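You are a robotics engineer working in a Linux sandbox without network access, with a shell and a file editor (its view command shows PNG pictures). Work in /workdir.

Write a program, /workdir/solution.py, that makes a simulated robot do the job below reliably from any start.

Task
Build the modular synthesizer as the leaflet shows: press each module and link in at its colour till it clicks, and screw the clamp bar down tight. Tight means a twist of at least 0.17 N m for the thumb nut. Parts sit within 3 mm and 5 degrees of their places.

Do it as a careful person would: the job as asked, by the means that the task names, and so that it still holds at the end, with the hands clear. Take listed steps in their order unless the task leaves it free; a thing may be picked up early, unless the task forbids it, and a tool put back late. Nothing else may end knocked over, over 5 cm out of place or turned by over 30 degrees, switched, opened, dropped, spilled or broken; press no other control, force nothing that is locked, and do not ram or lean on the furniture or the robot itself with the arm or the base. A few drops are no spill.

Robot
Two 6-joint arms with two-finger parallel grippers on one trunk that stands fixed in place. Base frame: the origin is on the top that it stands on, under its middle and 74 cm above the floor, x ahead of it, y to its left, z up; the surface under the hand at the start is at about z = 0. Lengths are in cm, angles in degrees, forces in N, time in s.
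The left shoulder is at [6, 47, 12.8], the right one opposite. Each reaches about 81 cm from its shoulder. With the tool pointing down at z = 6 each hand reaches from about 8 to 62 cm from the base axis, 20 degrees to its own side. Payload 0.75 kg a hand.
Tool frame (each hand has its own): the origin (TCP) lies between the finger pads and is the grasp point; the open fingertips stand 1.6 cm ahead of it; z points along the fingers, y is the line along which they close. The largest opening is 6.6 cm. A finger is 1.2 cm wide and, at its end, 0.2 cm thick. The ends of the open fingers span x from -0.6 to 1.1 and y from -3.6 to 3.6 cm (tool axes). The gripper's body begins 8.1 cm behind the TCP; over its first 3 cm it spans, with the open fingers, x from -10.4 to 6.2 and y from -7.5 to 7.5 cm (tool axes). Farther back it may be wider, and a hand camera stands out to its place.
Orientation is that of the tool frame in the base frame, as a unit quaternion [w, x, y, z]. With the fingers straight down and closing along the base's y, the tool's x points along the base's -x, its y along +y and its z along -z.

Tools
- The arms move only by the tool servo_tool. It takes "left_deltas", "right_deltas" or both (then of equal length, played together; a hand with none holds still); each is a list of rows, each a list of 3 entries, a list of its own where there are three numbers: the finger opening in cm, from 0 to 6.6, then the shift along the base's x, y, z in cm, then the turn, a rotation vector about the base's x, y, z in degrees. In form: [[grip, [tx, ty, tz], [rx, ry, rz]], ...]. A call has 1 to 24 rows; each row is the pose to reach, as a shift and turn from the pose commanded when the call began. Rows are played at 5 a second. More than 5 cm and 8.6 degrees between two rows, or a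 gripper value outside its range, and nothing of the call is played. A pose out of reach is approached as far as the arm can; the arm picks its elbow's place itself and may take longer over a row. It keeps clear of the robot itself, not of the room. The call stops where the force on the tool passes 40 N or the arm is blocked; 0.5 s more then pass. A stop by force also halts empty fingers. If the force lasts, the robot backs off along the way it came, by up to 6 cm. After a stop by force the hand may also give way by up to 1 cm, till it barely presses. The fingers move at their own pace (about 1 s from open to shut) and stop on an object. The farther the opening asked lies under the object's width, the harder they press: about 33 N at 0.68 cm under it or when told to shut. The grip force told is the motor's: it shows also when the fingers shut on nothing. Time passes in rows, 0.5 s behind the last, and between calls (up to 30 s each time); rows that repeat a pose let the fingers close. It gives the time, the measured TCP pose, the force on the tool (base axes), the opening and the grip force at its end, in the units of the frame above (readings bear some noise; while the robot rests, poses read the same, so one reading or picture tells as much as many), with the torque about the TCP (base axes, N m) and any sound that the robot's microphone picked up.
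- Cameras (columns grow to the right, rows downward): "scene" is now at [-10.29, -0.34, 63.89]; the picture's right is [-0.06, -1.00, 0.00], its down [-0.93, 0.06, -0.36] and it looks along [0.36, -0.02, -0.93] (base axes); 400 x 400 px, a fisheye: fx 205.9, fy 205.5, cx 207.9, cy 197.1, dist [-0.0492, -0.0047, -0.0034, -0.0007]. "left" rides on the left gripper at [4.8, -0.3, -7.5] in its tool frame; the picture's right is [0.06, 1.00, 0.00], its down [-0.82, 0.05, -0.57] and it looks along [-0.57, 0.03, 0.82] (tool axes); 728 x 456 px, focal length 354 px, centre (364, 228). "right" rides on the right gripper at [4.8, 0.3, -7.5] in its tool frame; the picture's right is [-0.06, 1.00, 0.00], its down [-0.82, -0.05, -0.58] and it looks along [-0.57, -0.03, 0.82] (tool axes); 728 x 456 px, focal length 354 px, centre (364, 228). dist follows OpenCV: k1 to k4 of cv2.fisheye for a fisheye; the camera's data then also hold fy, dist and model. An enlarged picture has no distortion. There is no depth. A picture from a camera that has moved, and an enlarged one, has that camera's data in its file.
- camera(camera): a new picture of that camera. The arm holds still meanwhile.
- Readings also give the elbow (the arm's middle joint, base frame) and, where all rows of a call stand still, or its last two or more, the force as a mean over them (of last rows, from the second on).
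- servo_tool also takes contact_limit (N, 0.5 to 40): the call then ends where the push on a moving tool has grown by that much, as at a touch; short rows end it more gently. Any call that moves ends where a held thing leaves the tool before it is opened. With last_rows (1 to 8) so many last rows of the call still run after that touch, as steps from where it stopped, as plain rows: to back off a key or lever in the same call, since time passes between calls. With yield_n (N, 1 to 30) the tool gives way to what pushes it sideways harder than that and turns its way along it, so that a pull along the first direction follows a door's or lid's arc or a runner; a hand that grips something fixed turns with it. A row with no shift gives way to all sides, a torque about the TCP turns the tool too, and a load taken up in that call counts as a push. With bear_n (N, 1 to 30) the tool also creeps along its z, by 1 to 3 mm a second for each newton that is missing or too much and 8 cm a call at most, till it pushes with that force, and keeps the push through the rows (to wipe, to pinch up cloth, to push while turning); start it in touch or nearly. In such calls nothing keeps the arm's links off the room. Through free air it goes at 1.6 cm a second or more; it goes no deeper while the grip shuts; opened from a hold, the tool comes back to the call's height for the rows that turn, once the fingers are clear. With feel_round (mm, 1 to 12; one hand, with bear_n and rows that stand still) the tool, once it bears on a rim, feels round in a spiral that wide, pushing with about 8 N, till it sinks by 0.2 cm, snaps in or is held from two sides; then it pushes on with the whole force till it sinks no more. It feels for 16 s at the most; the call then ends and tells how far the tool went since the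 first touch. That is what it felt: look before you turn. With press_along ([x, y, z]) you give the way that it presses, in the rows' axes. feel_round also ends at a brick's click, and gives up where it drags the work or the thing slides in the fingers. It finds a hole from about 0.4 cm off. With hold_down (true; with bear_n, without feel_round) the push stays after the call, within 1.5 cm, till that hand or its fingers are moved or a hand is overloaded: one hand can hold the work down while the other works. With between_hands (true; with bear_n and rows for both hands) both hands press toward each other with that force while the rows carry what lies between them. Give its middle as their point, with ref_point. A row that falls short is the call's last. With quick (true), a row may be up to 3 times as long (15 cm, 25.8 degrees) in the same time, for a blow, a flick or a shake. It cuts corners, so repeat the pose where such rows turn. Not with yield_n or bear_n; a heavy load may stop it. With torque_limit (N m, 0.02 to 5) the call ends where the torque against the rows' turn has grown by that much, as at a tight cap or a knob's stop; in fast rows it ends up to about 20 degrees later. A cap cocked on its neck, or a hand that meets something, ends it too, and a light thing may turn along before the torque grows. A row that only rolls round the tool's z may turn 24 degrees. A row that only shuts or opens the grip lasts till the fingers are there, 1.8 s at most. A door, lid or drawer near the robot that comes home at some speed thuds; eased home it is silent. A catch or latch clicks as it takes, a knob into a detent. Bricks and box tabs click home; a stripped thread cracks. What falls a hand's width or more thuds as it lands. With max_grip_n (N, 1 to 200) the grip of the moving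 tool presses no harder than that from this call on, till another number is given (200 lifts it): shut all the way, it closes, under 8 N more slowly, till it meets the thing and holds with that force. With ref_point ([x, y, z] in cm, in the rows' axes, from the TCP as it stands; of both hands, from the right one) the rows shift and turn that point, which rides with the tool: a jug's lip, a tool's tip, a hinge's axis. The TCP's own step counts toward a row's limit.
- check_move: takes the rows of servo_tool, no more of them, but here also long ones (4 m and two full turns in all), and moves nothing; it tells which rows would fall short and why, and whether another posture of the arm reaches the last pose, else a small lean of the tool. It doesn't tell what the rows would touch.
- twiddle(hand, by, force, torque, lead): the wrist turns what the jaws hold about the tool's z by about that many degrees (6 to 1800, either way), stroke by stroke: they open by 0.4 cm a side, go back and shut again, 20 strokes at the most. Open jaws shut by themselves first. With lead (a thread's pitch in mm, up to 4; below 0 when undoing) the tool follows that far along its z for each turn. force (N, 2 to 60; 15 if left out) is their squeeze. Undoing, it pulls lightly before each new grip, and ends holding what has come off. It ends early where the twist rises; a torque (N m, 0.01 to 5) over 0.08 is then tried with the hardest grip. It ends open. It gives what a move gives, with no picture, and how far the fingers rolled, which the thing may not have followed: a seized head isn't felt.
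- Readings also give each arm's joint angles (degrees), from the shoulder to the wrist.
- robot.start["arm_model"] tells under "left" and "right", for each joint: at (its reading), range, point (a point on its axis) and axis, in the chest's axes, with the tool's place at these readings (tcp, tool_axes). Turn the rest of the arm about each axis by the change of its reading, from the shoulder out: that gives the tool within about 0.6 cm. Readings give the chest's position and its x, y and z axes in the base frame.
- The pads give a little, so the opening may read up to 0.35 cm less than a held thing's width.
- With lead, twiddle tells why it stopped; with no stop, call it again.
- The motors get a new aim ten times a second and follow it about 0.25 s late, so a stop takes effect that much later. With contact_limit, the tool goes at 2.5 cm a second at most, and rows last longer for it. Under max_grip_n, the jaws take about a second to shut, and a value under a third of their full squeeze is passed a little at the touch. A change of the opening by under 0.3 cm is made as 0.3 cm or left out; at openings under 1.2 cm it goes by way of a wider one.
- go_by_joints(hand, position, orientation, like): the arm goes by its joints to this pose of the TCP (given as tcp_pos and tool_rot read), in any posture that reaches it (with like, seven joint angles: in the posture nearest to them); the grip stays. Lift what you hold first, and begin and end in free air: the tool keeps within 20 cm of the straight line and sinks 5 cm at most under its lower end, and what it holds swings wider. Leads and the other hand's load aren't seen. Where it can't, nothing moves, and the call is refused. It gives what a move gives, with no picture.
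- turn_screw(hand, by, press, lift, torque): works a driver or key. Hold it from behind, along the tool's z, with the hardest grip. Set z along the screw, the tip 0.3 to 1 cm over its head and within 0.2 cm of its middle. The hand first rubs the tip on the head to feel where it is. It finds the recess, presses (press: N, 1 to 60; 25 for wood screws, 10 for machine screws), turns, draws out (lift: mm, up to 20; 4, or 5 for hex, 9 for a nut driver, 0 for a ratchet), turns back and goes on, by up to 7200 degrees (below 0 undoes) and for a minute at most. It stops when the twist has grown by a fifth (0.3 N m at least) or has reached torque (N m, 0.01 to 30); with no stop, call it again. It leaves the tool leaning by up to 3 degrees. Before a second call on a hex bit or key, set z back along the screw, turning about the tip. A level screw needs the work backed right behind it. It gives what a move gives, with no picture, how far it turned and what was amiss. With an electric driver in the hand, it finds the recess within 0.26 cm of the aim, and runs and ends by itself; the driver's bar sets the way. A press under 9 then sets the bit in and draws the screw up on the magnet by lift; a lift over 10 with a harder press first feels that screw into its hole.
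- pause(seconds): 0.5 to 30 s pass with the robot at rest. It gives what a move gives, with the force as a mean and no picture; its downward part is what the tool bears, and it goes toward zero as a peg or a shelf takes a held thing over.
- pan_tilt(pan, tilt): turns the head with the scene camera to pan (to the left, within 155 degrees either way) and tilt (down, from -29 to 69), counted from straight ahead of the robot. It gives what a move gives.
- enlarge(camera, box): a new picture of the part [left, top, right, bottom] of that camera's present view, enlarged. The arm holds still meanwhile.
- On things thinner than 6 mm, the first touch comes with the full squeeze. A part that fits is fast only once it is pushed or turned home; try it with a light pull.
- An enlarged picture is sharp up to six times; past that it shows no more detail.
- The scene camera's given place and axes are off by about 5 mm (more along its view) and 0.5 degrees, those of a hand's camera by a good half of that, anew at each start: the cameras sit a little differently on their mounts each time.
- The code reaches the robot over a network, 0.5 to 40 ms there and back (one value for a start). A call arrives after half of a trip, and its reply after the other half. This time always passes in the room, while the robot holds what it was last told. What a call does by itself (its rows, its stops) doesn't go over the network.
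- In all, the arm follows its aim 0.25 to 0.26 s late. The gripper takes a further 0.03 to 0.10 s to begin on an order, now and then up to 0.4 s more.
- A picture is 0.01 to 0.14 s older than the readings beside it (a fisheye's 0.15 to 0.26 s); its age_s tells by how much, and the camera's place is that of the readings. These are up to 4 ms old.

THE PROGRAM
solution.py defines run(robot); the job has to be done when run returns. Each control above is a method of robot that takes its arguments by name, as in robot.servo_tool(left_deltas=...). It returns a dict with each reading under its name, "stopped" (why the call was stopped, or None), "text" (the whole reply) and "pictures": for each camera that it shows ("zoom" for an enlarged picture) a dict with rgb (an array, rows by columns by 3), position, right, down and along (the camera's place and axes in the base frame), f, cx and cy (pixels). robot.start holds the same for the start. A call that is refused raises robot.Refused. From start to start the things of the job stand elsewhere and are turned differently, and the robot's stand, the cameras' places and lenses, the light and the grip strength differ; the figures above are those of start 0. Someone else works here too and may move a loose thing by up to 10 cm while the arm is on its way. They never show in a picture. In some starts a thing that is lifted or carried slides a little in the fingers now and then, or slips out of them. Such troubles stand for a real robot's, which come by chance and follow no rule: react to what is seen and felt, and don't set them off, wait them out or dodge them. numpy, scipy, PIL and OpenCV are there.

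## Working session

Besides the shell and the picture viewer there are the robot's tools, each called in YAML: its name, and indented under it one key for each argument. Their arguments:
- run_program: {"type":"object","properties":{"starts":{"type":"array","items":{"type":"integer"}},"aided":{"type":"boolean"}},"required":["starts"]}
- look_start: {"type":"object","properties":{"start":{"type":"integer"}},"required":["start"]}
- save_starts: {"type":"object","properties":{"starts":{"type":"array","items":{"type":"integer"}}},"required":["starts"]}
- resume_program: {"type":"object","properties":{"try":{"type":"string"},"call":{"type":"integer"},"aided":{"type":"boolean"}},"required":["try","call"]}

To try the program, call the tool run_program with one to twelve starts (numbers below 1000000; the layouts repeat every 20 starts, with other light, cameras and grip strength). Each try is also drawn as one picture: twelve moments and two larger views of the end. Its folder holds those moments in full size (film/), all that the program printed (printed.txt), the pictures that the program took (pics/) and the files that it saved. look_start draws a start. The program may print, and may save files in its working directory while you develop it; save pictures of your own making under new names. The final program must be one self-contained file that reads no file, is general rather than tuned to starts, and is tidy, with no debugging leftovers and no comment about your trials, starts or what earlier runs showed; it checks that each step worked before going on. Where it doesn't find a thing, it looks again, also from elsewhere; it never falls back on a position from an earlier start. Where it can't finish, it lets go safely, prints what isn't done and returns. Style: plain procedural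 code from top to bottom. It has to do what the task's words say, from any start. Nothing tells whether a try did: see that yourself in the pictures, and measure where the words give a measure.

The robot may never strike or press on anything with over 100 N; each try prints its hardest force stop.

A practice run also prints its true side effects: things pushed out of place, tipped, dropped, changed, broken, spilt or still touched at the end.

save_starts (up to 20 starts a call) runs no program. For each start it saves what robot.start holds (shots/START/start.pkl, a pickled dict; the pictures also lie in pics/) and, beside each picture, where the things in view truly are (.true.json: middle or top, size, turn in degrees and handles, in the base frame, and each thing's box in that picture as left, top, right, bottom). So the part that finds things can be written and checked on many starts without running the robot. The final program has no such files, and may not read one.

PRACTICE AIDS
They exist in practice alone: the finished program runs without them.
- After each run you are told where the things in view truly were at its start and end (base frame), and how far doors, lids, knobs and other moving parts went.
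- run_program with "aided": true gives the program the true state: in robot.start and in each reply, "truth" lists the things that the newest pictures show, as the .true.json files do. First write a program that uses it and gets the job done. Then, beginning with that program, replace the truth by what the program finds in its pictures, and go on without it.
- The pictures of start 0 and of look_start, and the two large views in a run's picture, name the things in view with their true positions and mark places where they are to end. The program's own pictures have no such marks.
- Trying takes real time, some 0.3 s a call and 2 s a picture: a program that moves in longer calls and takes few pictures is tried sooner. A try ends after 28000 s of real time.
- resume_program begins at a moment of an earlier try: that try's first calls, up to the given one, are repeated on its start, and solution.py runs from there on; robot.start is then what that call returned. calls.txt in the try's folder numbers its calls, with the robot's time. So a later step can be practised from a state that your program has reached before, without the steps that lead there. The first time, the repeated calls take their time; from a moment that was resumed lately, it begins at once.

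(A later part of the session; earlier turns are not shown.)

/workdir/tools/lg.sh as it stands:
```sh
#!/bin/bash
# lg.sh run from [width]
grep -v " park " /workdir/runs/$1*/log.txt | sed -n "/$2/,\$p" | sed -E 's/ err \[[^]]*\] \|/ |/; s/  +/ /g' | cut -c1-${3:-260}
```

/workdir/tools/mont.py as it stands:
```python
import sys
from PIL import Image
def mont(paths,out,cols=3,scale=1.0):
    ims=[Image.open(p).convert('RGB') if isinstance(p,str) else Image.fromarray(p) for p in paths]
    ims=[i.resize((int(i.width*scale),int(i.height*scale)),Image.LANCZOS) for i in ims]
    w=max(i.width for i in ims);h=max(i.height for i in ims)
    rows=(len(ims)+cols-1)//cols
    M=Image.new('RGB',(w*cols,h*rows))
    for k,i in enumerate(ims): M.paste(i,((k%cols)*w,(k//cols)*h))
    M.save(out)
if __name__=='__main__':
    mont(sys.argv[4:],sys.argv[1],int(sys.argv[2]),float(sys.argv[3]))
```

```bash
cd /workdir; grep -E "put .*high|MISHAP|reply|range|nut at|creep|touch at|after press" runs/017_start2/log.txt | sed -E 's/  +/ /g; s/np.float64//g' | cut -c1-215
```

```text
[13 9s] find orange module True (array([ 32.91, -30.55, 2.82]), 89, 'err [ 0.11 -0.05 0.02] tilt 89/88')
[30 47s] carry orange module
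[30 47s] locate orange module
[30 47s] inspect orange module
[33 51s] look right True err [-0.08 -0.08 0.08 -0.95 0.28 0.43 0.09 0.22 0.07] | case 119/0.80 err [ 0.13 0.02 -1.13] tilt 0/0; orange module 236/0.81 err [ 0.07 -0.15 0.23] tilt 88/88; purple module 55/0.64 err [ 0
[33 51s] pick orange module 
[37 59s] look right True err [-0.14 -0.03 -0.05 -0.88 0.17 0.46 -0.03 0.3 0.09] | orange module 328/0.70 err [ 0.19 -0.04 0.19] tilt 89/88; pink module 30/0.23 err [ 0.08 -0.03 0.02] tilt 0/0
[41 62s] look right True err [-0.13 -0.03 -0.07 -0.88 0.14 0.46 -0.03 0.31 0.09] | orange module 334/0.72 err [ 0.2 -0.04 0.2 ] tilt 89/88; pink module 29/0.31 err [ 0.08 -0.03 0.02] tilt 0/0
[48 69s] look right True err [-0.14 0.01 -0.06 -0.93 0.14 0.39 -0.04 0.34 0.09] | pink module 42/0.52 err [ 0.08 -0.03 0.02] tilt 0/0; orange module 306/0.77 err [ 0.05 -0.05 0.13] tilt 88/87 | carried [-0.17 0.02 -
[48 69s] put orange module right case 
[52 77s] look right False err [-0.14 0.01 -0.06 -0.93 0.14 0.39 -0.04 0.34 0.09] | orange module 287/0.58 err [ 0.33 -0.08 0.03] tilt 1/2 | carried [-0.16 0.02 -0.07 -0.24 0.06 -0.05] w 2.93 like 0.73
[55 79s] look right True err [ 0.05 -0.12 -0.04 -0.64 0.28 0.49 0.01 0.27 0.09] | orange module 294/0.62 err [ 0.14 -0.01 0.13] tilt 0/1 | carried [-0.18 0.04 -0.03 0.25 -0.08 0.06] w 2.93 like 0.77
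[62 85s] look right True err [ 0.01 -0.11 -0.01 -0.53 0.37 0.51 0.09 0.22 0.09] | orange module 296/0.63 err [ 0.18 -0.04 0.07] tilt 0/1 | carried [-0.19 0.06 -0.01 0.48 -0.25 0.11] w 2.93 like 0.77
[65 87s] look right True err [ 0.02 -0.07 -0. -0.41 0.41 0.54 0.12 0.2 0.09] | case 13/1.00 err [ 0.15 0.02 -1.13] tilt 0/0; orange module 296/0.56 err [ 0.2 -0.08 0.02] tilt 0/1 | carried [-0.18 0.06 -0.02 0.6 0.07
[72 94s] put orange module (0, 0) high 1.43 [-3.2 -4.8 -0.5] [0.01 0.01 1.17 0.02 0.13 0.15]
[74 95s] look right True err [ 0. -0.06 0.01 -0.38 0.47 0.53 0.16 0.18 0.08] | case 16/0.94 err [ 0.13 0.02 -1.13] tilt 0/0; orange module 296/0.59 err [0.12 0.02 0.07] tilt 2/1 | carried [-0.16 0.08 -0.02 1.72 1.54
[77 97s] look right True err [-0.02 -0.06 0.01 -0.32 0.57 0.52 0.2 0.17 0.08] | orange module 295/0.58 err [ 0.22 -0.13 0.07] tilt 1/1 | carried [-0.13 0.04 -0.06 1.33 2.22 0.16] w 2.93 like 0.78
[83 103s] put orange module (0.18, 0) high 1.9 [-3.6 -5.5 -0.3] [ 0.14 0.12 1.59 -0.13 -0.06 -0.22]
[85 104s] look right True err [-0.03 -0.07 0.02 -0.34 0.65 0.51 0.23 0.15 0.09] | case 12/1.00 err [ 0.18 -0.01 -1.14] tilt 0/0; orange module 294/0.59 err [ 0.26 -0.13 0.09] tilt 1/0 | carried [-0.11 0.06 -0.08 1.3
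[87 105s] look right True err [-0.05 -0.07 0.02 -0.36 0.63 0.48 0.25 0.13 0.08] | orange module 301/0.60 err [ 0.31 -0.18 0.04] tilt 1/1 | carried [-0.09 0.03 -0.12 1.24 4.03 0.19] w 2.93 like 0.80
[95 113s] put orange module (-0.18, 0) high 1.23 [ 0.4 2.4 -1.8] [ 0.08 -0.27 0.98 0.13 0.32 -0.06]
[98 115s] look right True err [-0.05 -0.07 0.02 -0.36 0.69 0.48 0.27 0.15 0.09] | orange module 279/0.59 err [ 0.29 -0.21 0.1 ] tilt 2/4 | carried [-0.13 0.02 -0.06 1.32 1.68 -0.07] w 2.93 like 0.77
[100 116s] look right True err [-0.05 -0.07 0.02 -0.3 0.72 0.49 0.3 0.15 0.09] | orange module 291/0.59 err [ 0.35 -0.14 0.04] tilt 0/2 | carried [-0.13 0.02 -0.06 1.29 1.59 -0.09] w 2.93 like 0.77
[106 122s] put orange module (0, 0.18) high 2.04 [ 1. -0.6 -0.5] [ 0.04 0.27 1.93 0.64 -0.05 -0.44]
[109 124s] look right True err [-0.07 -0.07 0.02 -0.26 0.75 0.48 0.32 0.14 0.09] | case 17/0.94 err [ 0.21 -0.05 -1.14] tilt 0/0; orange module 288/0.57 err [ 0.3 -0.27 0.08] tilt 1/2 | carried [-0.14 0.03 -0.07 1.0
[115 129s] put orange module (0, -0.18) high 2.01 [-0.5 -0.3 -1. ] [ 0.36 0.14 1.95 0.08 -0.67 -0.32]
[117 130s] look right True err [-0.08 -0.07 0.02 -0.26 0.8 0.47 0.33 0.13 0.09] | case 14/1.00 err [ 0.23 -0.06 -1.14] tilt 0/0; orange module 288/0.57 err [ 0.35 -0.26 0.04] tilt 0/1 | carried [-0.14 0.04 -0.08 0.8
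[123 136s] put orange module (0, 0) high 2.05 [ 2.2 2. -1.7] [ 0.18 0.08 1.89 0.13 -0.11 -0.53]
[125 137s] look right True err [-0.09 -0.07 0.02 -0.23 0.83 0.46 0.35 0.13 0.09] | case 20/0.95 err [ 0.22 -0.06 -1.14] tilt 0/0; orange module 287/0.57 err [ 0.37 -0.23 0.09] tilt 0/1 | carried [-0.14 0.03 -0.09 0.
[129 140s] look right True err [-0.1 -0.07 0.02 -0.21 0.86 0.46 0.36 0.12 0.09] | orange module 298/0.60 err [ 0.37 -0.2 0.05] tilt 1/2 | carried [-0.16 0.05 -0.06 0.93 1.3 0.14] w 2.93 like 0.77
[135 146s] put orange module (0.33, 0) high 1.99 [-1.2 -1.4 -0.2] [ 0.13 0.39 1.95 0.37 0.08 -0.6 ]
[137 147s] look right True err [-0.11 -0.06 0.02 -0.15 0.86 0.48 0.37 0.13 0.09] | case 14/0.93 err [ 0.23 -0.06 -1.14] tilt 0/0; orange module 285/0.60 err [ 0.31 -0.19 0.02] tilt 2/2 | carried [-0.2 0.08 -0.02 0.9
[146 155s] put orange module (-0.33, 0) high 0.71 [-1.9 -1.9 0.1] [ 0.02 -0.2 0.66 0.43 -0.29 -0.23]
[148 158s] press orange module
[156 176s] look left True err [ 0.97 -0.12 -0.03 -2.38 1.2 2.44 0.58 0.11 0.07] | case 77/0.49 err [ 0.18 -0.05 -1.13] tilt 0/0; orange module 249/0.78 err [ 0.25 -0.23 -0.01] tilt 1/2; left thumb nut 29/1.00 err [0
[161 180s] look left True err [ 0.95 -0.1 -0.03 -2.36 1.19 2.49 0.59 0.11 0.05] | case 79/0.52 err [ 0.18 -0.05 -1.13] tilt 0/0; orange module 240/0.73 err [ 0.25 -0.23 -0.01] tilt 1/2; left thumb nut 26/1.00 err [0
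[169 187s] touch at 0.10327963273330987 [-3.3 4.8 1.7]
[174 192s] reply servo_tool ['heard: snap']
[176 194s] look left True err [ 1.01 -0.13 -0.02 -2.39 1.12 2.52 0.53 0.11 0.07] | case 110/0.62 err [ 0.13 -0.06 -1.12] tilt 0/0; orange module 171/0.68 err [ 0.13 -0.1 0.14] tilt 0/0; left thumb nut 24/1.00 err [0
[176 194s] after press [-0.01 0.01 0.04 -0.38 -0.01 0.3 ] 0.6842105263157895
[215 235s] put purple module (0, 0) high 0.56 [-5.5 7.7 -1.9] [ 0.12 -0.05 0.53 -0.09 -0.12 0.13]
[234 253s] touch at 0.24467626834549527 [-2.5 3.9 1.8]
[241 260s] reply servo_tool ['heard: snap']
[243 262s] after press [-0.02 -0.01 0.01 -0.27 0.63 0.13] 0.632183908045977
[272 295s] put white module (0, 0) high 0.58 [-6.5 8.7 -0.1] [ 0.08 0.03 0.57 -0.21 0.33 0.13]
[289 310s] touch at -0.0842865836778568 [-6. 11.5 -0.7]
[294 315s] reply servo_tool ['heard: snap']
[296 317s] after press [ 0.02 -0.02 -0.01 -0.17 -0.93 -0.1 ] 0.6891891891891891
[335 365s] put pink module (0, 0) high 0.17 [-4.3 -7.7 -0.9] [ 0.11 -0.11 0.16 0.46 -0.13 -0.54]
[352 382s] touch at -0.05690776789112739 [-2.1 -2.9 2.5]
[358 387s] reply servo_tool ['heard: snap']
[360 389s] after press [ 0.04 -0.04 -0.01 -0.5 -1.27 -0.37] 0.5942028985507246
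[397 432s] put clamp bar (0, 0) high -0.17 [-4.1 -4.5 1.5] [ 0.1 0.05 -0.17 0.2 -0.02 -0.32]
[441 491s] put left thumb nut (0, 0) high -0.06 [-4.6 3.8 5.1] [ 0.01 -0.03 -0.05 -0.13 0.03 0.36]
[441 491s] range -25.0 155.0 height 0.6540614218681711 [-47.63 26.75 78.73 0.94 72.91 -23.52] [ 0.37 -0.51 -0.2 -0.14 -0.18 -0.19]
[446 502s] nut at [0.04 0.01 0.72] 0.9 [([39.0, 11.9, 7.8], 113.0)] [([33.3, 2.9, 4.5], -90.0)] case [33.4 2.96 5.38] -90.4
[459 522s] nut at [0.04 0.01 0.71] 0.88 [([39.0, 11.9, 7.8], -67.0)] [([33.3, 2.9, 4.5], -90.0)] case [33.38 2.92 5.38] -90.5
[471 542s] nut at [0.04 0.01 0.67] 0.91 [([39.0, 11.9, 7.7], 112.0)] [([33.3, 2.9, 4.5], -90.0)] case [33.39 2.91 5.39] -90.5
[484 563s] nut at [ 0.04 -0. 0.64] 0.92 [([39.0, 11.9, 7.7], -69.0)] [([33.3, 2.9, 4.5], -90.0)] case [33.36 2.91 5.39] -90.4
[498 584s] nut at [ 0.04 -0.02 0.6 ] 0.93 [([39.0, 11.9, 7.6], 111.0)] [([33.3, 2.9, 4.5], -90.0)] case [33.37 2.91 5.39] -90.3
[511 605s] nut at [ 0.04 -0.01 0.53] 0.9 [([39.0, 11.9, 7.6], -69.0)] [([33.3, 2.9, 4.5], -90.0)] case [33.36 2.9 5.4 ] -90.3
[520 624s] nut at [ 0.04 -0. 0.51] 0.94 [([39.0, 11.9, 7.5], 111.0)] [([33.3, 2.9, 4.5], -90.0)] case [33.37 2.9 5.4 ] -90.4
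[529 642s] nut at [ 0.04 -0.02 0.45] 0.87 [([39.0, 11.9, 7.5], -68.0)] [([33.3, 2.9, 4.5], -90.0)] case [33.38 2.91 5.4 ] -90.3
[544 666s] nut at [ 0.04 -0.01 0.41] 0.83 [([39.0, 11.9, 7.4], 112.0)] [([33.3, 2.9, 4.5], -90.0)] case [33.39 2.91 5.4 ] -90.3
[558 687s] nut at [ 0.04 -0.02 0.37] 0.86 [([39.0, 12.0, 7.4], -69.0)] [([33.3, 3.0, 4.5], -90.0)] case [33.38 2.93 5.4 ] -90.1
[572 709s] nut at [ 0.04 -0.01 0.34] 0.87 [([38.9, 12.1, 7.4], 112.0)] [([33.2, 3.0, 4.5], -89.0)] case [33.33 2.94 5.41] -89.9
[586 732s] nut at [ 0.04 -0.02 0.29] 0.88 [([38.6, 12.2, 7.3], -68.0)] [([33.1, 3.1, 4.5], -89.0)] case [33.25 3.01 5.41] -89.1
[597 745s] reply servo_tool ['stopped in row 3 (left hand): the torque grew by the amount asked; the commanded pose is now the measured one']
[598 746s] creep -19.4 [ 0.02 -0.09 0.15 -0.02 -0.21 1.22] F [-1.65 1.16 0.02] T [-0.04 -0.03 0.26] 2.32
[599 748s] creep -17.4 [ 0.03 -0.04 0.01 -0. -0.1 1.08] F [-3.55 2.57 -0.1 ] T [-0.01 -0.1 0.25] 2.32
[600 749s] creep -15.4 [-0.08 -0. -0.06 0.22 0.06 0.88] F [ 1.93 -3.29 2.62] T [0.23 0.09 0.29] 2.32
[601 750s] creep -13.4 [-0.11 -0.03 -0. 0.3 -0.05 0.94] F [-3.04 2.6 0.29] T [ 0. -0.07 0.32] 2.35
[602 751s] creep -11.4 [-0.09 -0.09 0.09 0.28 -0.23 1.04] F [-4.33 3.42 -0.29] T [-0.02 -0.16 0.36] 2.35
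[603 752s] creep -9.4 [-0.05 -0.07 0.05 0.19 -0.26 1.29] F [-3.98 3.47 -0.43] T [-0.08 -0.03 0.35] 2.35
[604 753s] creep -7.4 [-0.14 -0.06 0.03 0.37 -0.28 1.2 ] F [-0.92 0.03 2.52] T [ 0.31 -0.06 0.33] 2.35
[605 754s] creep -5.4 [-0.16 -0.01 -0.03 0.38 -0.25 1.37] F [ 1.85 -2.95 4.95] T [0.24 0.19 0.38] 2.38
[606 756s] creep -3.4 [-0.2 -0.02 -0.02 0.45 -0.35 1.31] F [ 1.52 -2.56 5.11] T [0.28 0.2 0.37] 2.38
[607 757s] creep -1.4 [-0.25 0.1 -0.23 0.47 -0.24 0.41] F [ 2.79 -3.66 5.73] T [0.24 0.14 0.15] 2.35
[608 758s] creep 0.6 [-0.24 0.07 -0.19 0.43 -0.4 0.59] F [-4.84 4.19 0.06] T [ 0.13 -0.27 0.16] 2.35
[609 759s] creep 2.6 [-0.29 0.09 -0.16 0.49 -0.55 0.37] F [-7.43 7.81 -0.3 ] T [ 0.1 -0.24 0.17] 2.32
[610 760s] creep 4.6 [-0.33 0.07 -0.12 0.54 -0.66 0.93] F [-2.61 2.5 2.49] T [0.19 0.08 0.26] 2.32
[611 761s] creep 6.6 [-0.29 0.08 -0.2 0.43 -0.63 1.05] F [-5.4 5.69 0.91] T [ 0.02 -0.03 0.25] 2.32
[612 762s] creep 8.6 [-0.45 0.05 -0.15 0.75 -0.78 0.91] F [-6.69 7.04 1.69] T [-0.07 -0.01 0.28] 2.29
[613 763s] creep 10.6 [-0.43 0.01 -0.06 0.68 -0.97 0.74] F [-5.82 5.57 1.41] T [0.35 0.04 0.29] 2.29
[614 764s] creep 12.6 [-0.46 0.05 -0.13 0.68 -0.93 0.61] F [-3.27 3.36 3.37] T [0.37 0.01 0.35] 2.29
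[615 766s] creep 14.6 [-0.48 0.02 -0.08 0.72 -1.06 0.89] F [-5.79 6.13 2.13] T [ 0.22 -0.07 0.34] 2.29
[616 767s] creep 16.6 [-0.5 0.07 -0.13 0.6 -1.09 0.58] F [-5.83 6.59 2.43] T [ 0.22 -0.05 0.18] 2.26
[617 768s] creep 18.6 [-0.55 -0.01 -0.06 0.55 -1.32 0.38] F [-5.86 7.38 2.42] T [ 0. -0.08 0.07] 2.17
[618 769s] creep 20.6 [-0.61 0.04 -0.14 0.54 -1.28 0.01] F [-8.19 10.33 0.49] T [ 0.03 -0.18 0.05] 2.15
[619 770s] creep 22.6 [-0.64 -0.02 0.03 0.45 -1.52 0.51] F [-10.98 13.1 -0.08] T [-0.01 -0.1 0.1 ] 2.12
[620 771s] creep 24.6 [-0.74 0.02 -0.03 0.56 -1.46 0.08] F [-6.07 7.8 3.55] T [ 0.32 -0.06 0.1 ] 2.06
[621 772s] creep 26.6 [-0.78 -0.04 0. 0.58 -1.54 0.07] F [-5.89 8.36 3.84] T [ 0.32 -0.02 0.16] 2.06
[622 774s] creep 28.6 [-0.87 -0.01 -0.05 0.69 -1.5 0.16] F [-6.14 7.97 3.45] T [0.35 0. 0.14] 2.03
[623 775s] creep 30.6 [-0.92 0.06 -0.13 0.68 -1.48 0.07] F [-5.96 8.36 3.23] T [0.31 0.01 0. ] 2.0
[624 776s] creep 32.6 [-1.09 0.07 -0.17 0.68 -1.56 -0.39] F [-5.67 9.36 3.6 ] T [-0.05 -0.03 -0.12] 1.83
[625 777s] creep 34.6 [-1.15 0.08 -0.18 0.68 -1.55 -0.15] F [-8.43 12.13 1.67] T [ 0. -0.04 -0.12] 1.77
[626 778s] creep 36.6 [-1.23 0.04 -0.13 0.67 -1.55 -0.34] F [-5.47 9.26 2.5 ] T [ 0.27 0.12 -0.07] 1.74
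[627 779s] creep 38.6 [-1.34 -0.03 -0.03 0.78 -1.7 -0.51] F [-10.27 14.15 -0.11] T [ 0.03 -0.17 -0.06] 1.68
[628 780s] creep 40.6 [-1.35 -0.09 0.12 0.66 -1.89 -0.19] F [-9.85 14.08 -0.13] T [-0.09 0.03 -0.04] 1.62
[629 781s] creep 42.6 [-1.46 -0.08 0.11 0.77 -1.88 -0.27] F [-10.54 14.41 -0.22] T [-0.01 -0.18 0.03] 1.59
[630 783s] reply servo_tool ['stopped in row 3 (left hand): the held thing left the tool; the commanded pose is now the measured one']
[630 783s] creep 44.8 [0. 0. 0. 0. 0. 0.] F [-4.98 10.01 5.1 ] T [ 0. 0.13 -0.02] 0.0
[631 784s] creep 46.8 [-0.01 0. -0.01 -0.01 0.01 0.29] F [ 2.47 -2.61 0.32] T [0.01 0.11 0.1 ] 0.0
[632 785s] creep 48.8 [-0.01 0.02 -0.05 -0.03 0.04 0.27] F [ 2.34 -2.48 0.57] T [0.03 0.08 0.09] 0.0
[633 786s] creep 50.8 [-0. -0.06 0.07 -0.05 -0.11 0.25] F [-0.47 0.7 -0.08] T [-0.06 -0.01 0.08] 0.0
[634 787s] creep 52.8 [-0.03 -0. -0.02 -0.07 0.04 0.11] F [ 4.6 -4.44 3.7 ] T [0.17 0.09 0.06] 0.0
[635 788s] creep 54.8 [-0.05 -0.01 0. 0.13 -0.2 -0.32] F [-1.83 2. 0.46] T [0.11 0. 0.07] 0.0
[636 790s] creep 56.8 [-0.07 0.04 -0.09 0.13 -0.05 -0.19] F [ 1.43 -1.68 2.43] T [0.2 0.04 0.1 ] 0.0
[637 791s] creep 58.8 [-0.13 -0. -0.05 0.23 -0.05 0. ] F [ 3.83 -4.05 3.16] T [0.17 0.02 0.07] 0.0
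[638 792s] creep 60.8 [-0.12 -0. -0.05 0.21 -0.05 0.29] F [-0.78 0.67 -0.33] T [-0.08 -0.01 0.11] 0.0
[639 793s] creep 62.8 [-0.14 -0.03 -0.01 0.19 -0.06 -0.27] F [ 4.33 -4.26 3.19] T [0.16 0.07 0.04] 0.0
[640 794s] creep 64.8 [-0.15 0.01 -0.06 0.38 -0.2 -0.24] F [-3.03 2.72 -0.53] T [0.14 0.03 0.05] 0.0
[641 795s] creep 66.8 [-0.18 -0.02 -0.03 0.36 -0.2 -0.23] F [ 1.58 -1.56 2.3 ] T [0.17 0.02 0.05] 0.0
[642 796s] creep 68.8 [-0.22 -0.04 -0. 0.46 -0.23 -0.04] F [-0.95 0.61 0.07] T [-0.09 0. 0.08] 0.0
[643 797s] creep 70.8 [-0.19 0.03 -0.11 0.35 -0.06 -0.05] F [ 3.93 -3.91 3.27] T [0.17 0.04 0.05] 0.0
[644 798s] creep 72.8 [-0.19 0.03 -0.11 0.33 -0.06 0.31] F [-0.67 0.94 -0.4 ] T [-0.1 0.02 0.14] 0.0
[645 800s] creep 74.8 [-0.23 0.05 -0.12 0.62 -0.26 -0.27] F [-3.66 3.08 -0.42] T [0.13 0.02 0.08] 0.0
[646 801s] creep 76.8 [-0.24 0.01 -0.05 0.6 -0.29 -0.38] F [-1.29 1.35 0.79] T [0.16 0.02 0.04] 0.0
[647 802s] creep 78.8 [-0.23 0.06 -0.13 0.58 -0.28 -0.06] F [-6.6 6.83 -1.46] T [-0.09 -0.02 0.09] 0.0
[648 803s] creep 80.8 [-0.27 -0.05 0.05 0.67 -0.39 -0.17] F [-1.46 1.53 0.66] T [0.1 0.03 0.05] 0.0
[649 804s] creep 82.8 [-0.25 -0.03 0.05 0.61 -0.51 -0.08] F [-6.77 6.8 -1.37] T [-0.06 -0.04 0.07] 0.0
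[650 805s] creep 84.8 [-0.3 -0.01 0.03 0.73 -0.45 -0.16] F [-4.89 5.01 -0.78] T [-0.1 0.01 0.1 ] 0.0
[651 806s] creep 86.8 [-0.3 0.05 -0.04 0.75 -0.33 -0.06] F [-4.77 4.64 -0.56] T [-0.1 -0.06 0.11] 0.0
[652 808s] creep 88.8 [-0.31 -0.03 0.11 0.83 -0.45 -0.36] F [-3.05 2.9 0.43] T [0.14 0. 0.04] 0.0
[653 809s] creep 90.8 [-0.29 -0.03 0.14 0.81 -0.5 -0.03] F [-3.97 3.88 -0.75] T [-0.12 -0.06 0.11] 0.0
[654 810s] creep 92.8 [-0.29 -0.02 0.24 0.94 -0.56 -0.68] F [-2.46 1.93 0.94] T [0.15 0.05 0.09] 0.0
[655 811s] creep 94.8 [-0.3 -0.06 0.29 0.92 -0.57 -0.39] F [-0.45 0.09 1.07] T [0.02 0.08 0.08] 0.0
[656 812s] creep 96.8 [-0.33 -0.1 0.45 1.16 -0.96 -0.54] F [-7.39 7.17 -1.29] T [ 0.01 -0.11 0.08] 0.0
[657 813s] creep 98.8 [-0.34 -0.06 0.41 1.19 -0.86 -0.37] F [-6.56 6.05 -0.73] T [-0.05 0. 0.11] 0.0
[658 814s] creep 100.8 [-0.29 -0.09 0.46 1.06 -0.84 -0.32] F [-5.51 5.06 0.02] T [0.02 0.1 0.13] 0.0
[659 815s] creep 102.8 [-0.36 -0.02 0.42 1.15 -0.69 -0.33] F [-3.34 2.55 0.9 ] T [-0.05 -0.04 0.04] 0.0
[660 817s] creep 104.8 [-0.38 -0.14 0.48 1.37 -0.91 -0.66] F [-5.69 5. -0.37] T [ 0.06 -0.1 0.08] 0.0
[661 818s] creep 106.8 [-0.34 -0.13 0.47 1.24 -0.88 -0.7 ] F [-3.75 3.13 -0.08] T [0. 0.06 0.1 ] 0.0
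[662 819s] creep 108.8 [-0.39 -0.14 0.49 1.38 -0.87 -0.9 ] F [-3.52 3.04 0.07] T [-0.02 0.09 0.09] 0.0
[663 820s] creep 110.8 [-0.39 -0.16 0.53 1.35 -0.9 -0.78] F [-3.67 2.97 0.01] T [0.02 0.05 0.12] 0.0
[664 821s] creep 112.8 [-0.43 -0.27 0.7 1.48 -1.36 -0.83] F [-6.74 5.87 -0.99] T [0. 0.03 0.07] 0.0
[665 822s] creep 114.8 [-0.41 -0.22 0.62 1.42 -1.19 -0.89] F [-6.89 6.65 -0.93] T [-0.12 -0.01 0.11] 0.0
[666 823s] creep 116.8 [-0.44 -0.17 0.56 1.46 -1.1 -0.67] F [-4.05 3.3 -0.42] T [-0.02 0.03 0.11] 0.0
[667 824s] creep 118.8 [-0.47 -0.25 0.68 1.53 -1.24 -0.68] F [-3.95 3.71 -0.29] T [-0.02 0.07 0.11] 0.0
[668 826s] creep 120.8 [-0.46 -0.29 0.75 1.5 -1.28 -0.51] F [-4.01 3.38 0.06] T [-0.01 0.02 0.11] 0.0
[669 827s] creep 122.8 [-0.44 -0.23 0.78 1.15 -1.58 -0.59] F [-5.81 5.29 -0.88] T [-0.08 0.01 0.13] 0.0
[670 828s] creep 124.8 [-0.43 -0.58 1.26 1.22 -1.97 -0.43] F [-6.42 5.74 -1.06] T [-0.02 -0.12 0.05] 0.0
[671 829s] creep 126.8 [-0.45 -0.67 1.41 1.27 -2.11 -0.42] F [-4.01 4.13 -0.48] T [-0.02 0.06 0.08] 0.0
[672 830s] creep 128.8 [-0.43 -0.65 1.38 1.22 -1.95 -0.34] F [-3.45 3.28 0.7 ] T [0. 0.09 0.1 ] 0.0
[673 831s] creep 130.8 [-0.43 -0.67 1.42 1.26 -1.9 -0.53] F [-4.13 3.88 -0.05] T [0. 0.07 0.13] 0.0
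[674 832s] creep 132.8 [-0.4 -0.66 1.37 1.31 -1.95 -0.46] F [-3.89 3.37 0.19] T [-0.03 0.11 0.12] 0.0
[675 834s] creep 134.8 [-0.42 -0.76 1.52 1.36 -2.11 -0.44] F [-4.34 3.82 -0.55] T [-0.03 0.05 0.08] 0.0
[676 835s] creep 136.8 [-0.44 -0.74 1.49 1.4 -2.03 -0.53] F [-1.3 0.76 0.94] T [0.04 0.1 0.12] 0.0
[677 836s] creep 138.8 [-0.4 -0.68 1.41 1.29 -1.79 -0.19] F [-0.54 0.28 1.26] T [0.02 0.07 0.08] 0.0
[678 837s] creep 140.8 [-0.46 -0.73 1.37 1.4 -2.04 -0.57] F [-2.21 1.69 0.12] T [-0.02 0.1 0.14] 0.0
[679 838s] creep 142.8 [-0.45 -0.79 1.48 1.36 -2.1 -0.27] F [-3.66 3.62 -0.42] T [-0.05 0.03 0.08] 0.0
[680 839s] creep 144.8 [-0.47 -0.78 1.46 1.4 -2.04 -0.48] F [-1.39 0.5 0.44] T [0.03 0.09 0.11] 0.0
[681 840s] creep 146.8 [-0.46 -0.77 1.43 1.5 -2.22 -0.82] F [-5.1 4.81 -0.47] T [0. 0.02 0.04] 0.0
[682 841s] creep 148.8 [-0.44 -0.84 1.56 1.37 -2.37 -0.59] F [-7.6 6.91 -0.86] T [-0.01 0.02 0.07] 0.0
[683 842s] creep 150.8 [-0.44 -0.86 1.61 1.33 -2.42 -0.34] F [-4.13 3.85 -0.04] T [0.02 0.04 0.09] 0.0
[684 844s] creep 152.8 [-0.47 -0.78 1.49 1.31 -2.23 -0.32] F [-4.2 3.84 -0.31] T [0.07 0.07 0.08] 0.0
[685 845s] creep 154.8 [-0.44 -0.84 1.6 1.16 -2.37 -0.6 ] F [-6.69 6.57 -0.64] T [-0.04 0. 0.09] 0.0
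[686 846s] creep 156.8 [-0.45 -0.91 1.81 1.25 -2.71 -0.71] F [-7.38 6.94 -0.58] T [0.03 0.06 0.09] 0.0
[687 847s] creep 158.8 [-0.44 -0.91 1.81 1.14 -2.63 -0.43] F [-6.02 5.98 -0.1 ] T [0.01 0.08 0.11] 0.0
[688 848s] creep 160.8 [-0.49 -0.86 1.75 1.13 -2.48 -0.48] F [-3.71 3.29 0.81] T [0.04 0.06 0.1 ] 0.0
[689 849s] creep 162.8 [-0.54 -0.97 1.95 1.2 -2.77 -0.43] F [-5.46 5.58 -0.12] T [-0.03 -0.09 0.1 ] 0.0
[690 850s] creep 164.8 [-0.52 -1.17 2.17 1.01 -3.01 -0.51] F [-3.98 4.28 0.27] T [0.03 0.08 0.11] 0.0
[692 852s] nut at [0. 0. 0.29] 0.08 [([38.9, 12.0, 7.3], -79.0)] [([33.3, 3.0, 4.5], -90.0)] case [33.21 3.03 5.42] -88.8
[758 932s] put right thumb nut (0, 0) high 0.66 [0.8 0.8 2.2] [ 0.07 0.16 0.66 0.65 -0.22 -0.16]
[767 940s] put right thumb nut (0.18, 0) high -0.08 [-5.1 -8.2 0.7] [ 0.11 -0.21 -0.07 -0.1 -0.47 -0.17]
[767 940s] range -165.0 25.0 height 0.6365303722161739 [ 51.13 38.04 59.14 0.65 83.57 -162.95] [ 0.32 -0.51 -0.5 -0.13 -0.1 0.27]
[772 950s] nut at [-0.01 -0.06 0.62] 0.87 [([39.0, -6.0, 7.8], -45.0)] [([33.3, 3.0, 4.5], -90.0)] case [33.31 3.1 5.4 ] -89.8
[783 970s] nut at [-0.05 -0.03 0.56] 0.8 [([39.1, -5.9, 7.7], 126.0)] [([33.3, 3.0, 4.5], -89.0)] case [33.33 3.06 5.38] -89.6
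[797 993s] nut at [-0.05 -0.05 0.52] 0.89 [([39.1, -5.9, 7.7], -62.0)] [([33.3, 3.0, 4.5], -89.0)] case [33.33 3.09 5.37] -89.5
[811 1015s] nut at [-0.04 -0.03 0.44] 0.88 [([39.0, -6.0, 7.7], 109.0)] [([33.2, 3.0, 4.5], -90.0)] case [33.29 3.08 5.36] -89.9
[824 1036s] nut at [-0.04 -0.03 0.4 ] 0.86 [([38.9, -6.0, 7.6], -80.0)] [([33.2, 3.0, 4.5], -90.0)] case [33.27 3.05 5.35] -90.1
[838 1060s] nut at [-0.03 -0.03 0.36] 0.82 [([38.9, -6.0, 7.6], 98.0)] [([33.2, 3.0, 4.5], -90.0)] case [33.27 3.07 5.35] -90.2
[847 1079s] nut at [-0.04 -0.05 0.37] 0.81 [([39.0, -6.0, 7.5], -86.0)] [([33.2, 3.0, 4.5], -90.0)] case [33.25 3.09 5.34] -90.1
[856 1097s] nut at [-0.03 -0.01 0.26] 0.82 [([39.0, -6.0, 7.5], 85.0)] [([33.3, 3.0, 4.5], -90.0)] case [33.26 3.05 5.34] -90.0
[865 1116s] nut at [-0. -0.04 0.22] 0.75 [([39.0, -6.0, 7.4], -106.0)] [([33.3, 3.0, 4.5], -90.0)] case [33.25 3.09 5.33] -90.1
[877 1138s] nut at [-0.04 -0.03 0.2 ] 0.8 [([39.0, -6.0, 7.4], 68.0)] [([33.3, 3.0, 4.5], -90.0)] case [33.27 3.09 5.33] -90.1
[888 1159s] nut at [-0.03 -0.02 0.15] 0.75 [([39.0, -5.9, 7.3], -115.0)] [([33.3, 3.0, 4.5], -90.0)] case [33.29 3.08 5.32] -90.1
[901 1180s] reply servo_tool ['stopped in row 10 (right hand): the torque grew by the amount asked; the commanded pose is now the measured one']
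[902 1181s] creep -39.4 [-0.04 -0.01 0.01 0.11 -0.01 1.3 ] F [2.92 2.85 2.34] T [-0.16 0.04 0.31] 2.32
[903 1182s] creep -37.4 [-0.02 -0.06 0.11 0.09 -0.17 1.46] F [-4.53 -6.25 -1.77] T [-0.12 0.2 0.39] 2.35
[904 1184s] creep -35.4 [-0.01 -0.04 0.08 0.08 -0.15 1.6 ] F [3.57 2.53 2.52] T [-0.16 0.08 0.42] 2.35
[905 1185s] creep -33.4 [-0.04 -0.03 0.06 0.18 -0.16 1.21] F [3.47 2.58 2.99] T [-0.1 0.17 0.42] 2.35
[906 1186s] creep -31.4 [-0.07 0.01 0.02 0.28 -0.17 1.3 ] F [-6.65 -9.34 -4.56] T [ 0.18 -0.04 0.31] 2.32
[907 1187s] creep -29.4 [-0.04 -0.03 0.07 0.25 -0.3 1.47] F [1.9 0.65 1.34] T [-0.05 0.21 0.38] 2.35
[908 1188s] creep -27.4 [-0.05 -0.03 0.02 0.32 -0.39 0.93] F [1.75 0.79 2.4 ] T [-0.13 0.35 0.39] 2.35
[909 1189s] creep -25.4 [-0.07 -0.09 0.15 0.4 -0.59 1.11] F [-0.71 -2.31 0.42] T [ 0.05 -0.15 0.36] 2.38
[910 1190s] creep -23.4 [-0.15 -0.05 0.07 0.6 -0.61 1.06] F [3.81 3.18 3.84] T [-0.09 0.36 0.36] 2.38
[911 1191s] creep -21.4 [-0.17 0.06 -0.14 0.69 -0.54 0.64] F [3.02 2.51 3.99] T [0.04 0.15 0.14] 2.35
[912 1192s] creep -19.4 [-0.2 0.04 -0.1 0.75 -0.71 0.73] F [-1.53 -2.93 1.58] T [0.1 0.21 0.21] 2.35
[913 1194s] creep -17.4 [-0.17 -0.01 -0. 0.69 -0.88 0.54] F [-0.89 -2.63 3.39] T [-0.09 0.17 0.22] 2.32
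[914 1195s] creep -15.4 [-0.17 0.06 -0.12 0.67 -0.83 1.05] F [-3.37 -4.46 3.29] T [-0.16 0.11 0.27] 2.32
[915 1196s] creep -13.4 [-0.19 -0. -0.01 0.72 -1.03 1.05] F [-3.54 -5.45 3.38] T [-0.14 0.21 0.32] 2.32
[916 1197s] creep -11.4 [-0.23 0.08 -0.14 0.8 -1.03 1.15] F [ 0.07 -0.98 5.06] T [-0.24 0.35 0.33] 2.29
[917 1198s] creep -9.4 [-0.19 0.18 -0.3 0.67 -0.94 1.31] F [-3.24 -5.68 3.39] T [-0.09 0.23 0.35] 2.29
[918 1199s] creep -7.4 [-0.2 0.12 -0.19 0.7 -1.14 1.13] F [ -7.58 -10.12 1.32] T [0.11 0.07 0.37] 2.29
[919 1200s] creep -5.4 [-0.25 0.11 -0.17 0.77 -1.2 1.12] F [-5.13 -7.66 3.76] T [-0.08 0.38 0.34] 2.29
[920 1202s] creep -3.4 [-0.35 0.11 -0.18 0.94 -1.29 0.54] F [ -9.99 -13.58 0.42] T [ 0.07 -0.13 0.11] 2.26
[921 1203s] creep -1.4 [-0.39 0.07 -0.11 0.96 -1.49 0.4 ] F [-5.78 -7.88 3.45] T [0.07 0.24 0.04] 2.23
[922 1204s] creep 0.6 [-0.43 0.01 0.01 0.98 -1.71 0.47] F [-10.54 -13.74 0.02] T [0.15 0.15 0.07] 2.2
[923 1205s] creep 2.6 [-0.46 0. 0. 1.04 -1.76 0.28] F [-14.92 -19.4 -2.09] T [0.22 0.06 0.1 ] 2.15
[924 1206s] creep 4.6 [-0.49 -0.1 0.18 1.04 -2. 0.25] F [-14.49 -18.94 -0.76] T [0.25 0.1 0.13] 2.12
[925 1207s] creep 6.6 [-0.55 -0.26 0.46 1.15 -2.35 0.58] F [-15.83 -20.49 -0.78] T [0.28 0.08 0.16] 2.09
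[926 1208s] creep 8.6 [-0.51 -0.19 0.34 1.01 -2.25 0.64] F [ -9.33 -12.35 2.58] T [-0.11 0.19 0.25] 2.06
[927 1209s] creep 10.6 [-0.52 -0.19 0.34 0.96 -2.26 0.68] F [-4.62 -5.57 5.38] T [-0.23 0.31 0.17] 2.03
[928 1210s] creep 12.6 [-0.57 -0.16 0.28 1.01 -2.31 0.55] F [-14.51 -18.23 -0.77] T [0.25 0.01 0.14] 2.0
[929 1212s] creep 14.6 [-0.72 -0.14 0.28 1.39 -2.51 0.04] F [-12.3 -14.74 3.12] T [-0.12 0.01 -0.02] 0.78
[930 1213s] reply servo_tool ['stopped in row 1 (right hand): the held thing left the tool; the commanded pose is now the measured one']
[930 1213s] creep 15.1 [0. 0. 0. 0. 0. 0.] F [-2.4 -2.8 -0.6] T [ 0.1 0. -0.02] 0.0
[931 1214s] creep 17.1 [ 0. -0.02 0.04 -0.05 -0.04 0.34] F [1.69 1.54 1.38] T [-0.13 0.04 0.09] 0.0
[932 1215s] creep 19.1 [-0.02 -0.02 0.05 0.14 -0.11 0.12] F [-5.36 -6.65 -0.98] T [-0.1 0.13 0.09] 0.0
[933 1216s] creep 21.1 [-0. 0.06 -0.08 0.14 0.01 -0.11] F [-2.45 -3.73 0.06] T [-0.09 0.12 0.09] 0.0
[934 1217s] creep 23.1 [-0.01 -0.07 0.14 0.02 -0.2 0.11] F [-2.13 -2.89 -0.2 ] T [-0.12 0.04 0.08] 0.0
[935 1218s] creep 25.1 [-0.08 -0.01 0.05 0.28 -0.15 0.02] F [-1.04 -1.23 0.37] T [0.02 0.09 0.1 ] 0.0
[936 1219s] creep 27.1 [-0.08 0.12 -0.19 0.21 0.1 0.35] F [1.3 2.03 1.86] T [-0.14 0.04 0.11] 0.0
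[937 1220s] creep 29.1 [-0.06 0.04 -0.03 0.23 -0.08 -0.07] F [-5.01 -6.63 -1.13] T [-0.09 0.11 0.06] 0.0
[938 1222s] creep 31.1 [-0.08 -0.05 0.21 0.42 -0.33 -0.09] F [-3.94 -5.63 -0.84] T [-0.08 0.11 0.08] 0.0
[939 1223s] creep 33.1 [-0.08 0.05 0.06 0.37 -0.47 0.16] F [ -7.69 -10.28 -2.6 ] T [ 0.1 -0.03 0.09] 0.0
[941 1225s] nut at [0.49 0.13 0.19] 0.48 [([39.7, -5.5, 7.3], 134.0)] [([33.6, 3.2, 4.5], -87.0)] case [33.33 3.13 5.32] -90.2
[977 1275s] put blue link (0, 0) high 0.36 [-0.1 -2.1 1.8] [ 0.18 -0.2 0.37 -0.41 -0.38 -0.52]
[986 1282s] put blue link (0.18, 0) high 0.08 [ 0.7 -2.5 0.9] [ 0.42 -0.22 0.08 -0.78 -0.39 -0.24]
[1006 1304s] touch at -0.360886057983949 [-3.5 6. 1.5]
[1011 1308s] reply servo_tool ['heard: snap']
[1013 1310s] after press [-0.02 -0.01 -0.03 -0.1 -0.45 -0.68] 1.0
[1047 1355s] put yellow link (0, 0) high -0.1 [-1.3 -2.2 3.3] [ 0.11 -0.03 -0.1 0.06 -0.34 -0.31]
[1065 1375s] touch at -0.3795189868385922 [-0.4 0.6 3. ]
[1069 1378s] reply servo_tool ['heard: snap']
[1071 1380s] after press [-0. -0.01 -0.01 -0.49 -0.11 -1.68] 1.0
[1104 1424s] put red link (0, 0) high -0.25 [ 0.3 -2.1 2.8] [ 0.05 -0.02 -0.25 0.1 -0.08 -0.24]
[1123 1445s] touch at -0.365483448301573 [-1.2 3.1 2.7]
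[1128 1449s] reply servo_tool ['heard: snap']
[1130 1451s] after press [ 0.01 -0.02 0.02 0.06 0.12 -2.84] 1.0
```

```bash
cd /workdir && grep -E " roll " runs/017_start2/log.txt | sed -E 's/  +/ /g' | cut -c1-150 | awk 'NR<10 || (NR%9==0)' | head -30;  echo; grep -E "put .*high|MISHAP|reply|plan" runs/017_start3/log.txt | sed -E 's/  +/ /g' | cut -c1-170
```

```text
[442 495s] roll 46.5 [-0.16 0.04 -0.11 0.08 0.29 0.22] z 9.01 F [-0.8 0. 5.6] T [0.21 0.1 0.09] 2.32 None
[443 498s] roll 116.5 [-0.14 -0.13 0.11 0.03 0.39 0.21] z 8.98 F [ 1.8 -3.5 7. ] T [0.35 0.14 0.1 ] 2.32 None
[444 500s] roll 155.0 [-0.1 -0.11 0.05 0.07 0.54 0.29] z 8.97 F [-0.4 -1.7 5. ] T [0.19 0.07 0.1 ] 2.32 None
[455 516s] roll 45.6 [ 0.04 -0.24 0.38 -0.3 -0.44 0.39] z 9.27 F [ 3. -1.5 4.7] T [ 0.21 -0.01 0.1 ] 2.32 None
[456 519s] roll 115.6 [-0. -0.25 0.33 -0.24 -0.16 0.39] z 9.23 F [ 2.1 -0.2 2.5] T [0.31 0.03 0.08] 2.32 None
[457 521s] roll 155.0 [-0.04 -0.23 0.28 -0.07 0.01 0.1 ] z 9.23 F [ 2.2 -2.5 3.2] T [ 0.24 -0.07 0.1 ] 2.32 None
[467 536s] roll 44.9 [ 0.08 0.12 -0.18 -0.24 0.17 0.32] z 9.35 F [ 4. -5.8 4.8] T [0.11 0.31 0.16] 2.32 None
[468 539s] roll 114.9 [-0.07 0.13 -0.22 -0.02 0.52 0.21] z 9.34 F [ 1.9 -1.8 0.8] T [0.26 0.13 0.07] 2.32 None
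[469 540s] roll 155.0 [-0.04 0.06 -0.14 0.1 0.57 -0.05] z 9.32 F [ 2.8 -5.3 2. ] T [0.19 0.02 0.1 ] 2.32 None
[509 603s] roll 155.0 [-0.08 0.12 -0.31 0.13 0.91 -0.17] z 9.11 F [ 0.2 -1.2 0.6] T [0.24 0.02 0.09] 2.32 None
[542 665s] roll 155.0 [-0.1 0.28 -0.63 0.06 1.42 -0.2 ] z 8.84 F [ 6.4 -7.1 -0.5] T [0.23 0.02 0.08] 2.32 None
[584 730s] roll 155.0 [ 0.07 0.35 -0.62 -0.28 0.71 0.74] z 8.83 F [ 4.9 -4.4 0.7] T [ 0. -0.06 0.28] 2.32 None
[794 989s] roll -24.4 [ 0.08 0.26 -0.5 -0.01 0.33 0.33] z 9.05 F [4. 4.3 0.1] T [-0.05 0.09 0.12] 2.38 None
[835 1055s] roll -24.7 [ 0.16 0.06 -0.14 0.08 -0.58 0.6 ] z 9.07 F [-1.2 -1.5 5.4] T [-0.17 0.09 0.12] 2.32 None
[862 1112s] roll -25.0 [ 0.12 0.12 -0.35 0.01 -0.52 0.33] z 8.92 F [-4.3 -5.8 0. ] T [0.16 0.09 0.09] 2.32 None
[901 1180s] roll -41.4 [0. 0. 0. 0. 0. 0.] z 8.91 F [-3.4 -2.6 -2.7] T [ 0.15 -0.03 -0.27] 2.32 stopped in row 10 (right hand): the torque grew by the

[37 70s] plan r w3.0 l58 (28/58) from [ 30.21 -38.14 3.07] t86 to [33.42 -1.08 6.76]
[76 114s] put orange module (0, 0) high 1.95 [0.7 0.3 1. ] [ 0.21 0.19 1.91 0.5 0.23 -0.46]
[88 124s] put orange module (0.18, 0) high 2.07 [-1.2 0.7 -2.2] [ 0.24 0.25 2.04 0.11 0.23 -0.61]
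[104 138s] put orange module (-0.18, 0) high 0.35 [ 1.1 3.5 -1.1] [ 0.13 -0.09 0.34 0.18 0.12 -0.24]
[129 167s] reply servo_tool ['heard: snap']
[138 184s] plan l w1.2 l15 (15/15) from [34.47 10.36 4.52] t0 to [33.44 -4.79 6.77]
[168 217s] put purple module (0, 0) high 0.63 [-2.7 10.6 -5.6] [ 0. 0.26 1.31 -0.5 -0.35 0.12]
[199 258s] reply servo_tool ['heard: snap']
[208 275s] plan r w3.0 l48 (37/48) from [36.51 16.26 3.01] t85 to [33.47 -8.45 6.79]
[247 330s] put white module (0, 0) high 0.0 [1.3 0.5 0.6] [ 0.07 0.12 -0.03 0.48 -0.13 -0.46]
[277 368s] reply servo_tool ['heard: snap']
[282 375s] plan r w3.0 l40 (48/40) from [ 35.55 -27.83 3.12] t88 to [ 33.44 -12.16 6.82]
[317 415s] put pink module (0, 0) high 0.03 [-1.5 -0.3 1.8] [ 0.06 -0.02 0.02 0.59 0.01 0.04]
[342 442s] reply servo_tool ['heard: snap']
[347 448s] plan r w1.4 l0 (3/0) from [ 20.96 -27.1 1.94] t3 to [39.11 -6.61 5.87]
[380 487s] put clamp bar (0, 0) high 1.87 [-2. -0.4 2.8] [ 0.18 0.05 1.87 0.16 -0.51 -0.09]
[391 496s] put clamp bar (0.18, 0) high 1.92 [-3. -6. 0.5] [ 0.02 0.06 1.92 -0.02 -0.59 0.16]
[399 504s] put clamp bar (-0.18, 0) high 1.87 [-5.3 -7.2 -0.7] [ 0.06 0.44 1.9 0.41 -0.39 -0.21]
[407 510s] put clamp bar (0, 0.18) high 1.94 [ -8.3 -10.3 -2.3] [ 0.09 -0. 1.93 0.22 -0.24 -0.13]
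[416 518s] put clamp bar (0, -0.18) high 1.9 [ 1.8 -1.9 2.8] [-0.03 0.33 1.91 0.54 -0.62 0.18]
[426 526s] put clamp bar (0, 0) high 1.9 [-1.8 -3. 1.9] [ 0.33 0.14 1.9 0.38 -0.73 -0.14]
[438 536s] put clamp bar (0.33, 0) high 1.87 [-3.9 -5.9 0.8] [-0.1 -0.27 1.87 0.16 -0.24 0.07]
[448 545s] put clamp bar (-0.33, 0) high 1.92 [ -7.6 -11. -1.2] [ 0.11 0.37 1.93 0.14 -0.48 -0.14]
[459 554s] put clamp bar (0.2, 0.2) high 1.97 [ -6.7 -10.1 -0.2] [ 0.13 -0.31 1.91 -0.26 0.06 0.11]
[470 564s] put clamp bar (-0.2, -0.2) high 1.94 [-4.3 -6.5 -1.3] [-0.11 0.44 1.95 0.44 0.11 -0.01]
[477 570s] put clamp bar (0.2, -0.2) high 1.89 [-1.1 -2.2 1.6] [-0.06 -0.13 1.89 0.2 -0.4 0.06]
[484 576s] put clamp bar (-0.2, 0.2) high 1.96 [-3.2 -5.1 1.1] [ 0.4 0.3 1.97 0.47 -0.14 -0.25]
[484 576s] MISHAP it won't go in
[484 576s] MISHAP it won't go in
```

```bash
cd /workdir && tools/lg.sh 017_start3 "carry  clamp" 300 | grep look | sed -E 's/; (left|right|red|blue|yellow)[^;|]*//g' | head -12 | cut -c1-230; f=$(ls runs/017_start3/L03[4-7]*.jpg); echo $f | tr ' ' '\n' | xargs -n1 basename | tr '\n' ' '; python3 tools/mont.py view/a.png 2 0.8 $(echo $f | tr ' ' '\n' | sed -n '3p;5p;6p;$p')
```

```text
[347 448s] look right True | case 122/0.62 err [ 0.1 0.49 -1.07] tilt 0/0; clamp bar 113/0.72 err [ 0.14 0.5 -0.01] tilt 3/0
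[352 457s] look right True | case 16/0.44 err [ 0.16 0.49 -1.07] tilt 0/0; clamp bar 175/0.96 err [ 0.14 0.8 -0.01] tilt 4/0
[355 459s] look right True | case 15/0.53 err [ 0.18 0.49 -1.07] tilt 0/0; clamp bar 174/0.97 err [ 0.13 0.85 -0.04] tilt 3/0
[358 462s] look right True | case 17/0.59 err [ 0.18 0.49 -1.06] tilt 0/0; clamp bar 172/0.99 err [ 0.11 0.87 -0.04] tilt 3/0
[363 467s] look right True | clamp bar 117/0.94 err [ 0.14 0.84 -0.02] tilt 2/1 | carried [ 0.03 0.01 0.04 -0.52 -0.77 0.15] w 1.31 like 0.99
[368 477s] look right True | case 358/0.67 err [ 0.14 0.55 -1.06] tilt 0/0; clamp bar 117/0.97 err [0.07 0.08 0.02] tilt 1/2 | carried [ 0.08 0.01 0.09 -0.78 -1.2 0.14] w 1.31 like 0.55
[370 478s] look right True | case 362/0.74 err [ 0.14 0.57 -1.07] tilt 0/0; clamp bar 114/0.96 err [ 0.14 0.1 -0.07] tilt 0/1 | carried [ 0.04 -0. 0.13 -0.66 -1.31 0.11] w 1.31 like 0.61
[372 480s] look right True | case 359/0.72 err [ 0.16 0.58 -1.07] tilt 0/0; clamp bar 114/0.99 err [ 0.19 0.12 -0.09] tilt 0/1 | carried [ 0.05 -0. 0.14 -0.66 -1.43 0.11] w 1.31 like 0.60
[374 481s] look right True | case 366/0.74 err [ 0.16 0.57 -1.07] tilt 0/0; clamp bar 116/0.97 err [ 0.15 0.1 -0.03] tilt 0/1 | carried [ 0.06 -0. 0.13 -0.72 -1.43 0.12] w 1.31 like 0.60
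[382 488s] look right True | case 356/0.73 err [ 0.15 0.59 -1.07] tilt 0/0; clamp bar 117/0.97 err [ 0.16 0.08 -0.08] tilt 1/1 | carried [ 0.07 0. 0.12 -0.87 -0.2 0.32] w 1.31 like 0.65
[385 490s] look right True | case 352/0.72 err [ 0.17 0.57 -1.07] tilt 0/0; clamp bar 94/1.00 err [0.19 0.02 0.03] tilt 1/1 | carried [ 0.04 0.01 0.1 -0.6 0.05 0.34] w 1.31 like 0.67
[393 497s] look right True | case 347/0.73 err [ 0.16 0.58 -1.07] tilt 0/0; clamp bar 116/0.99 err [ 0.2 0.05 -0.03] tilt 1/0 | carried [ 0.07 0.01 0.11 -0.56 1.14 0.34] w 1.31 like 0.65
L0344.jpg L0347.jpg L0352.jpg L0355.jpg L0358.jpg L0363.jpg L0368.jpg L0370.jpg L0372.jpg L0374.jpg 
```

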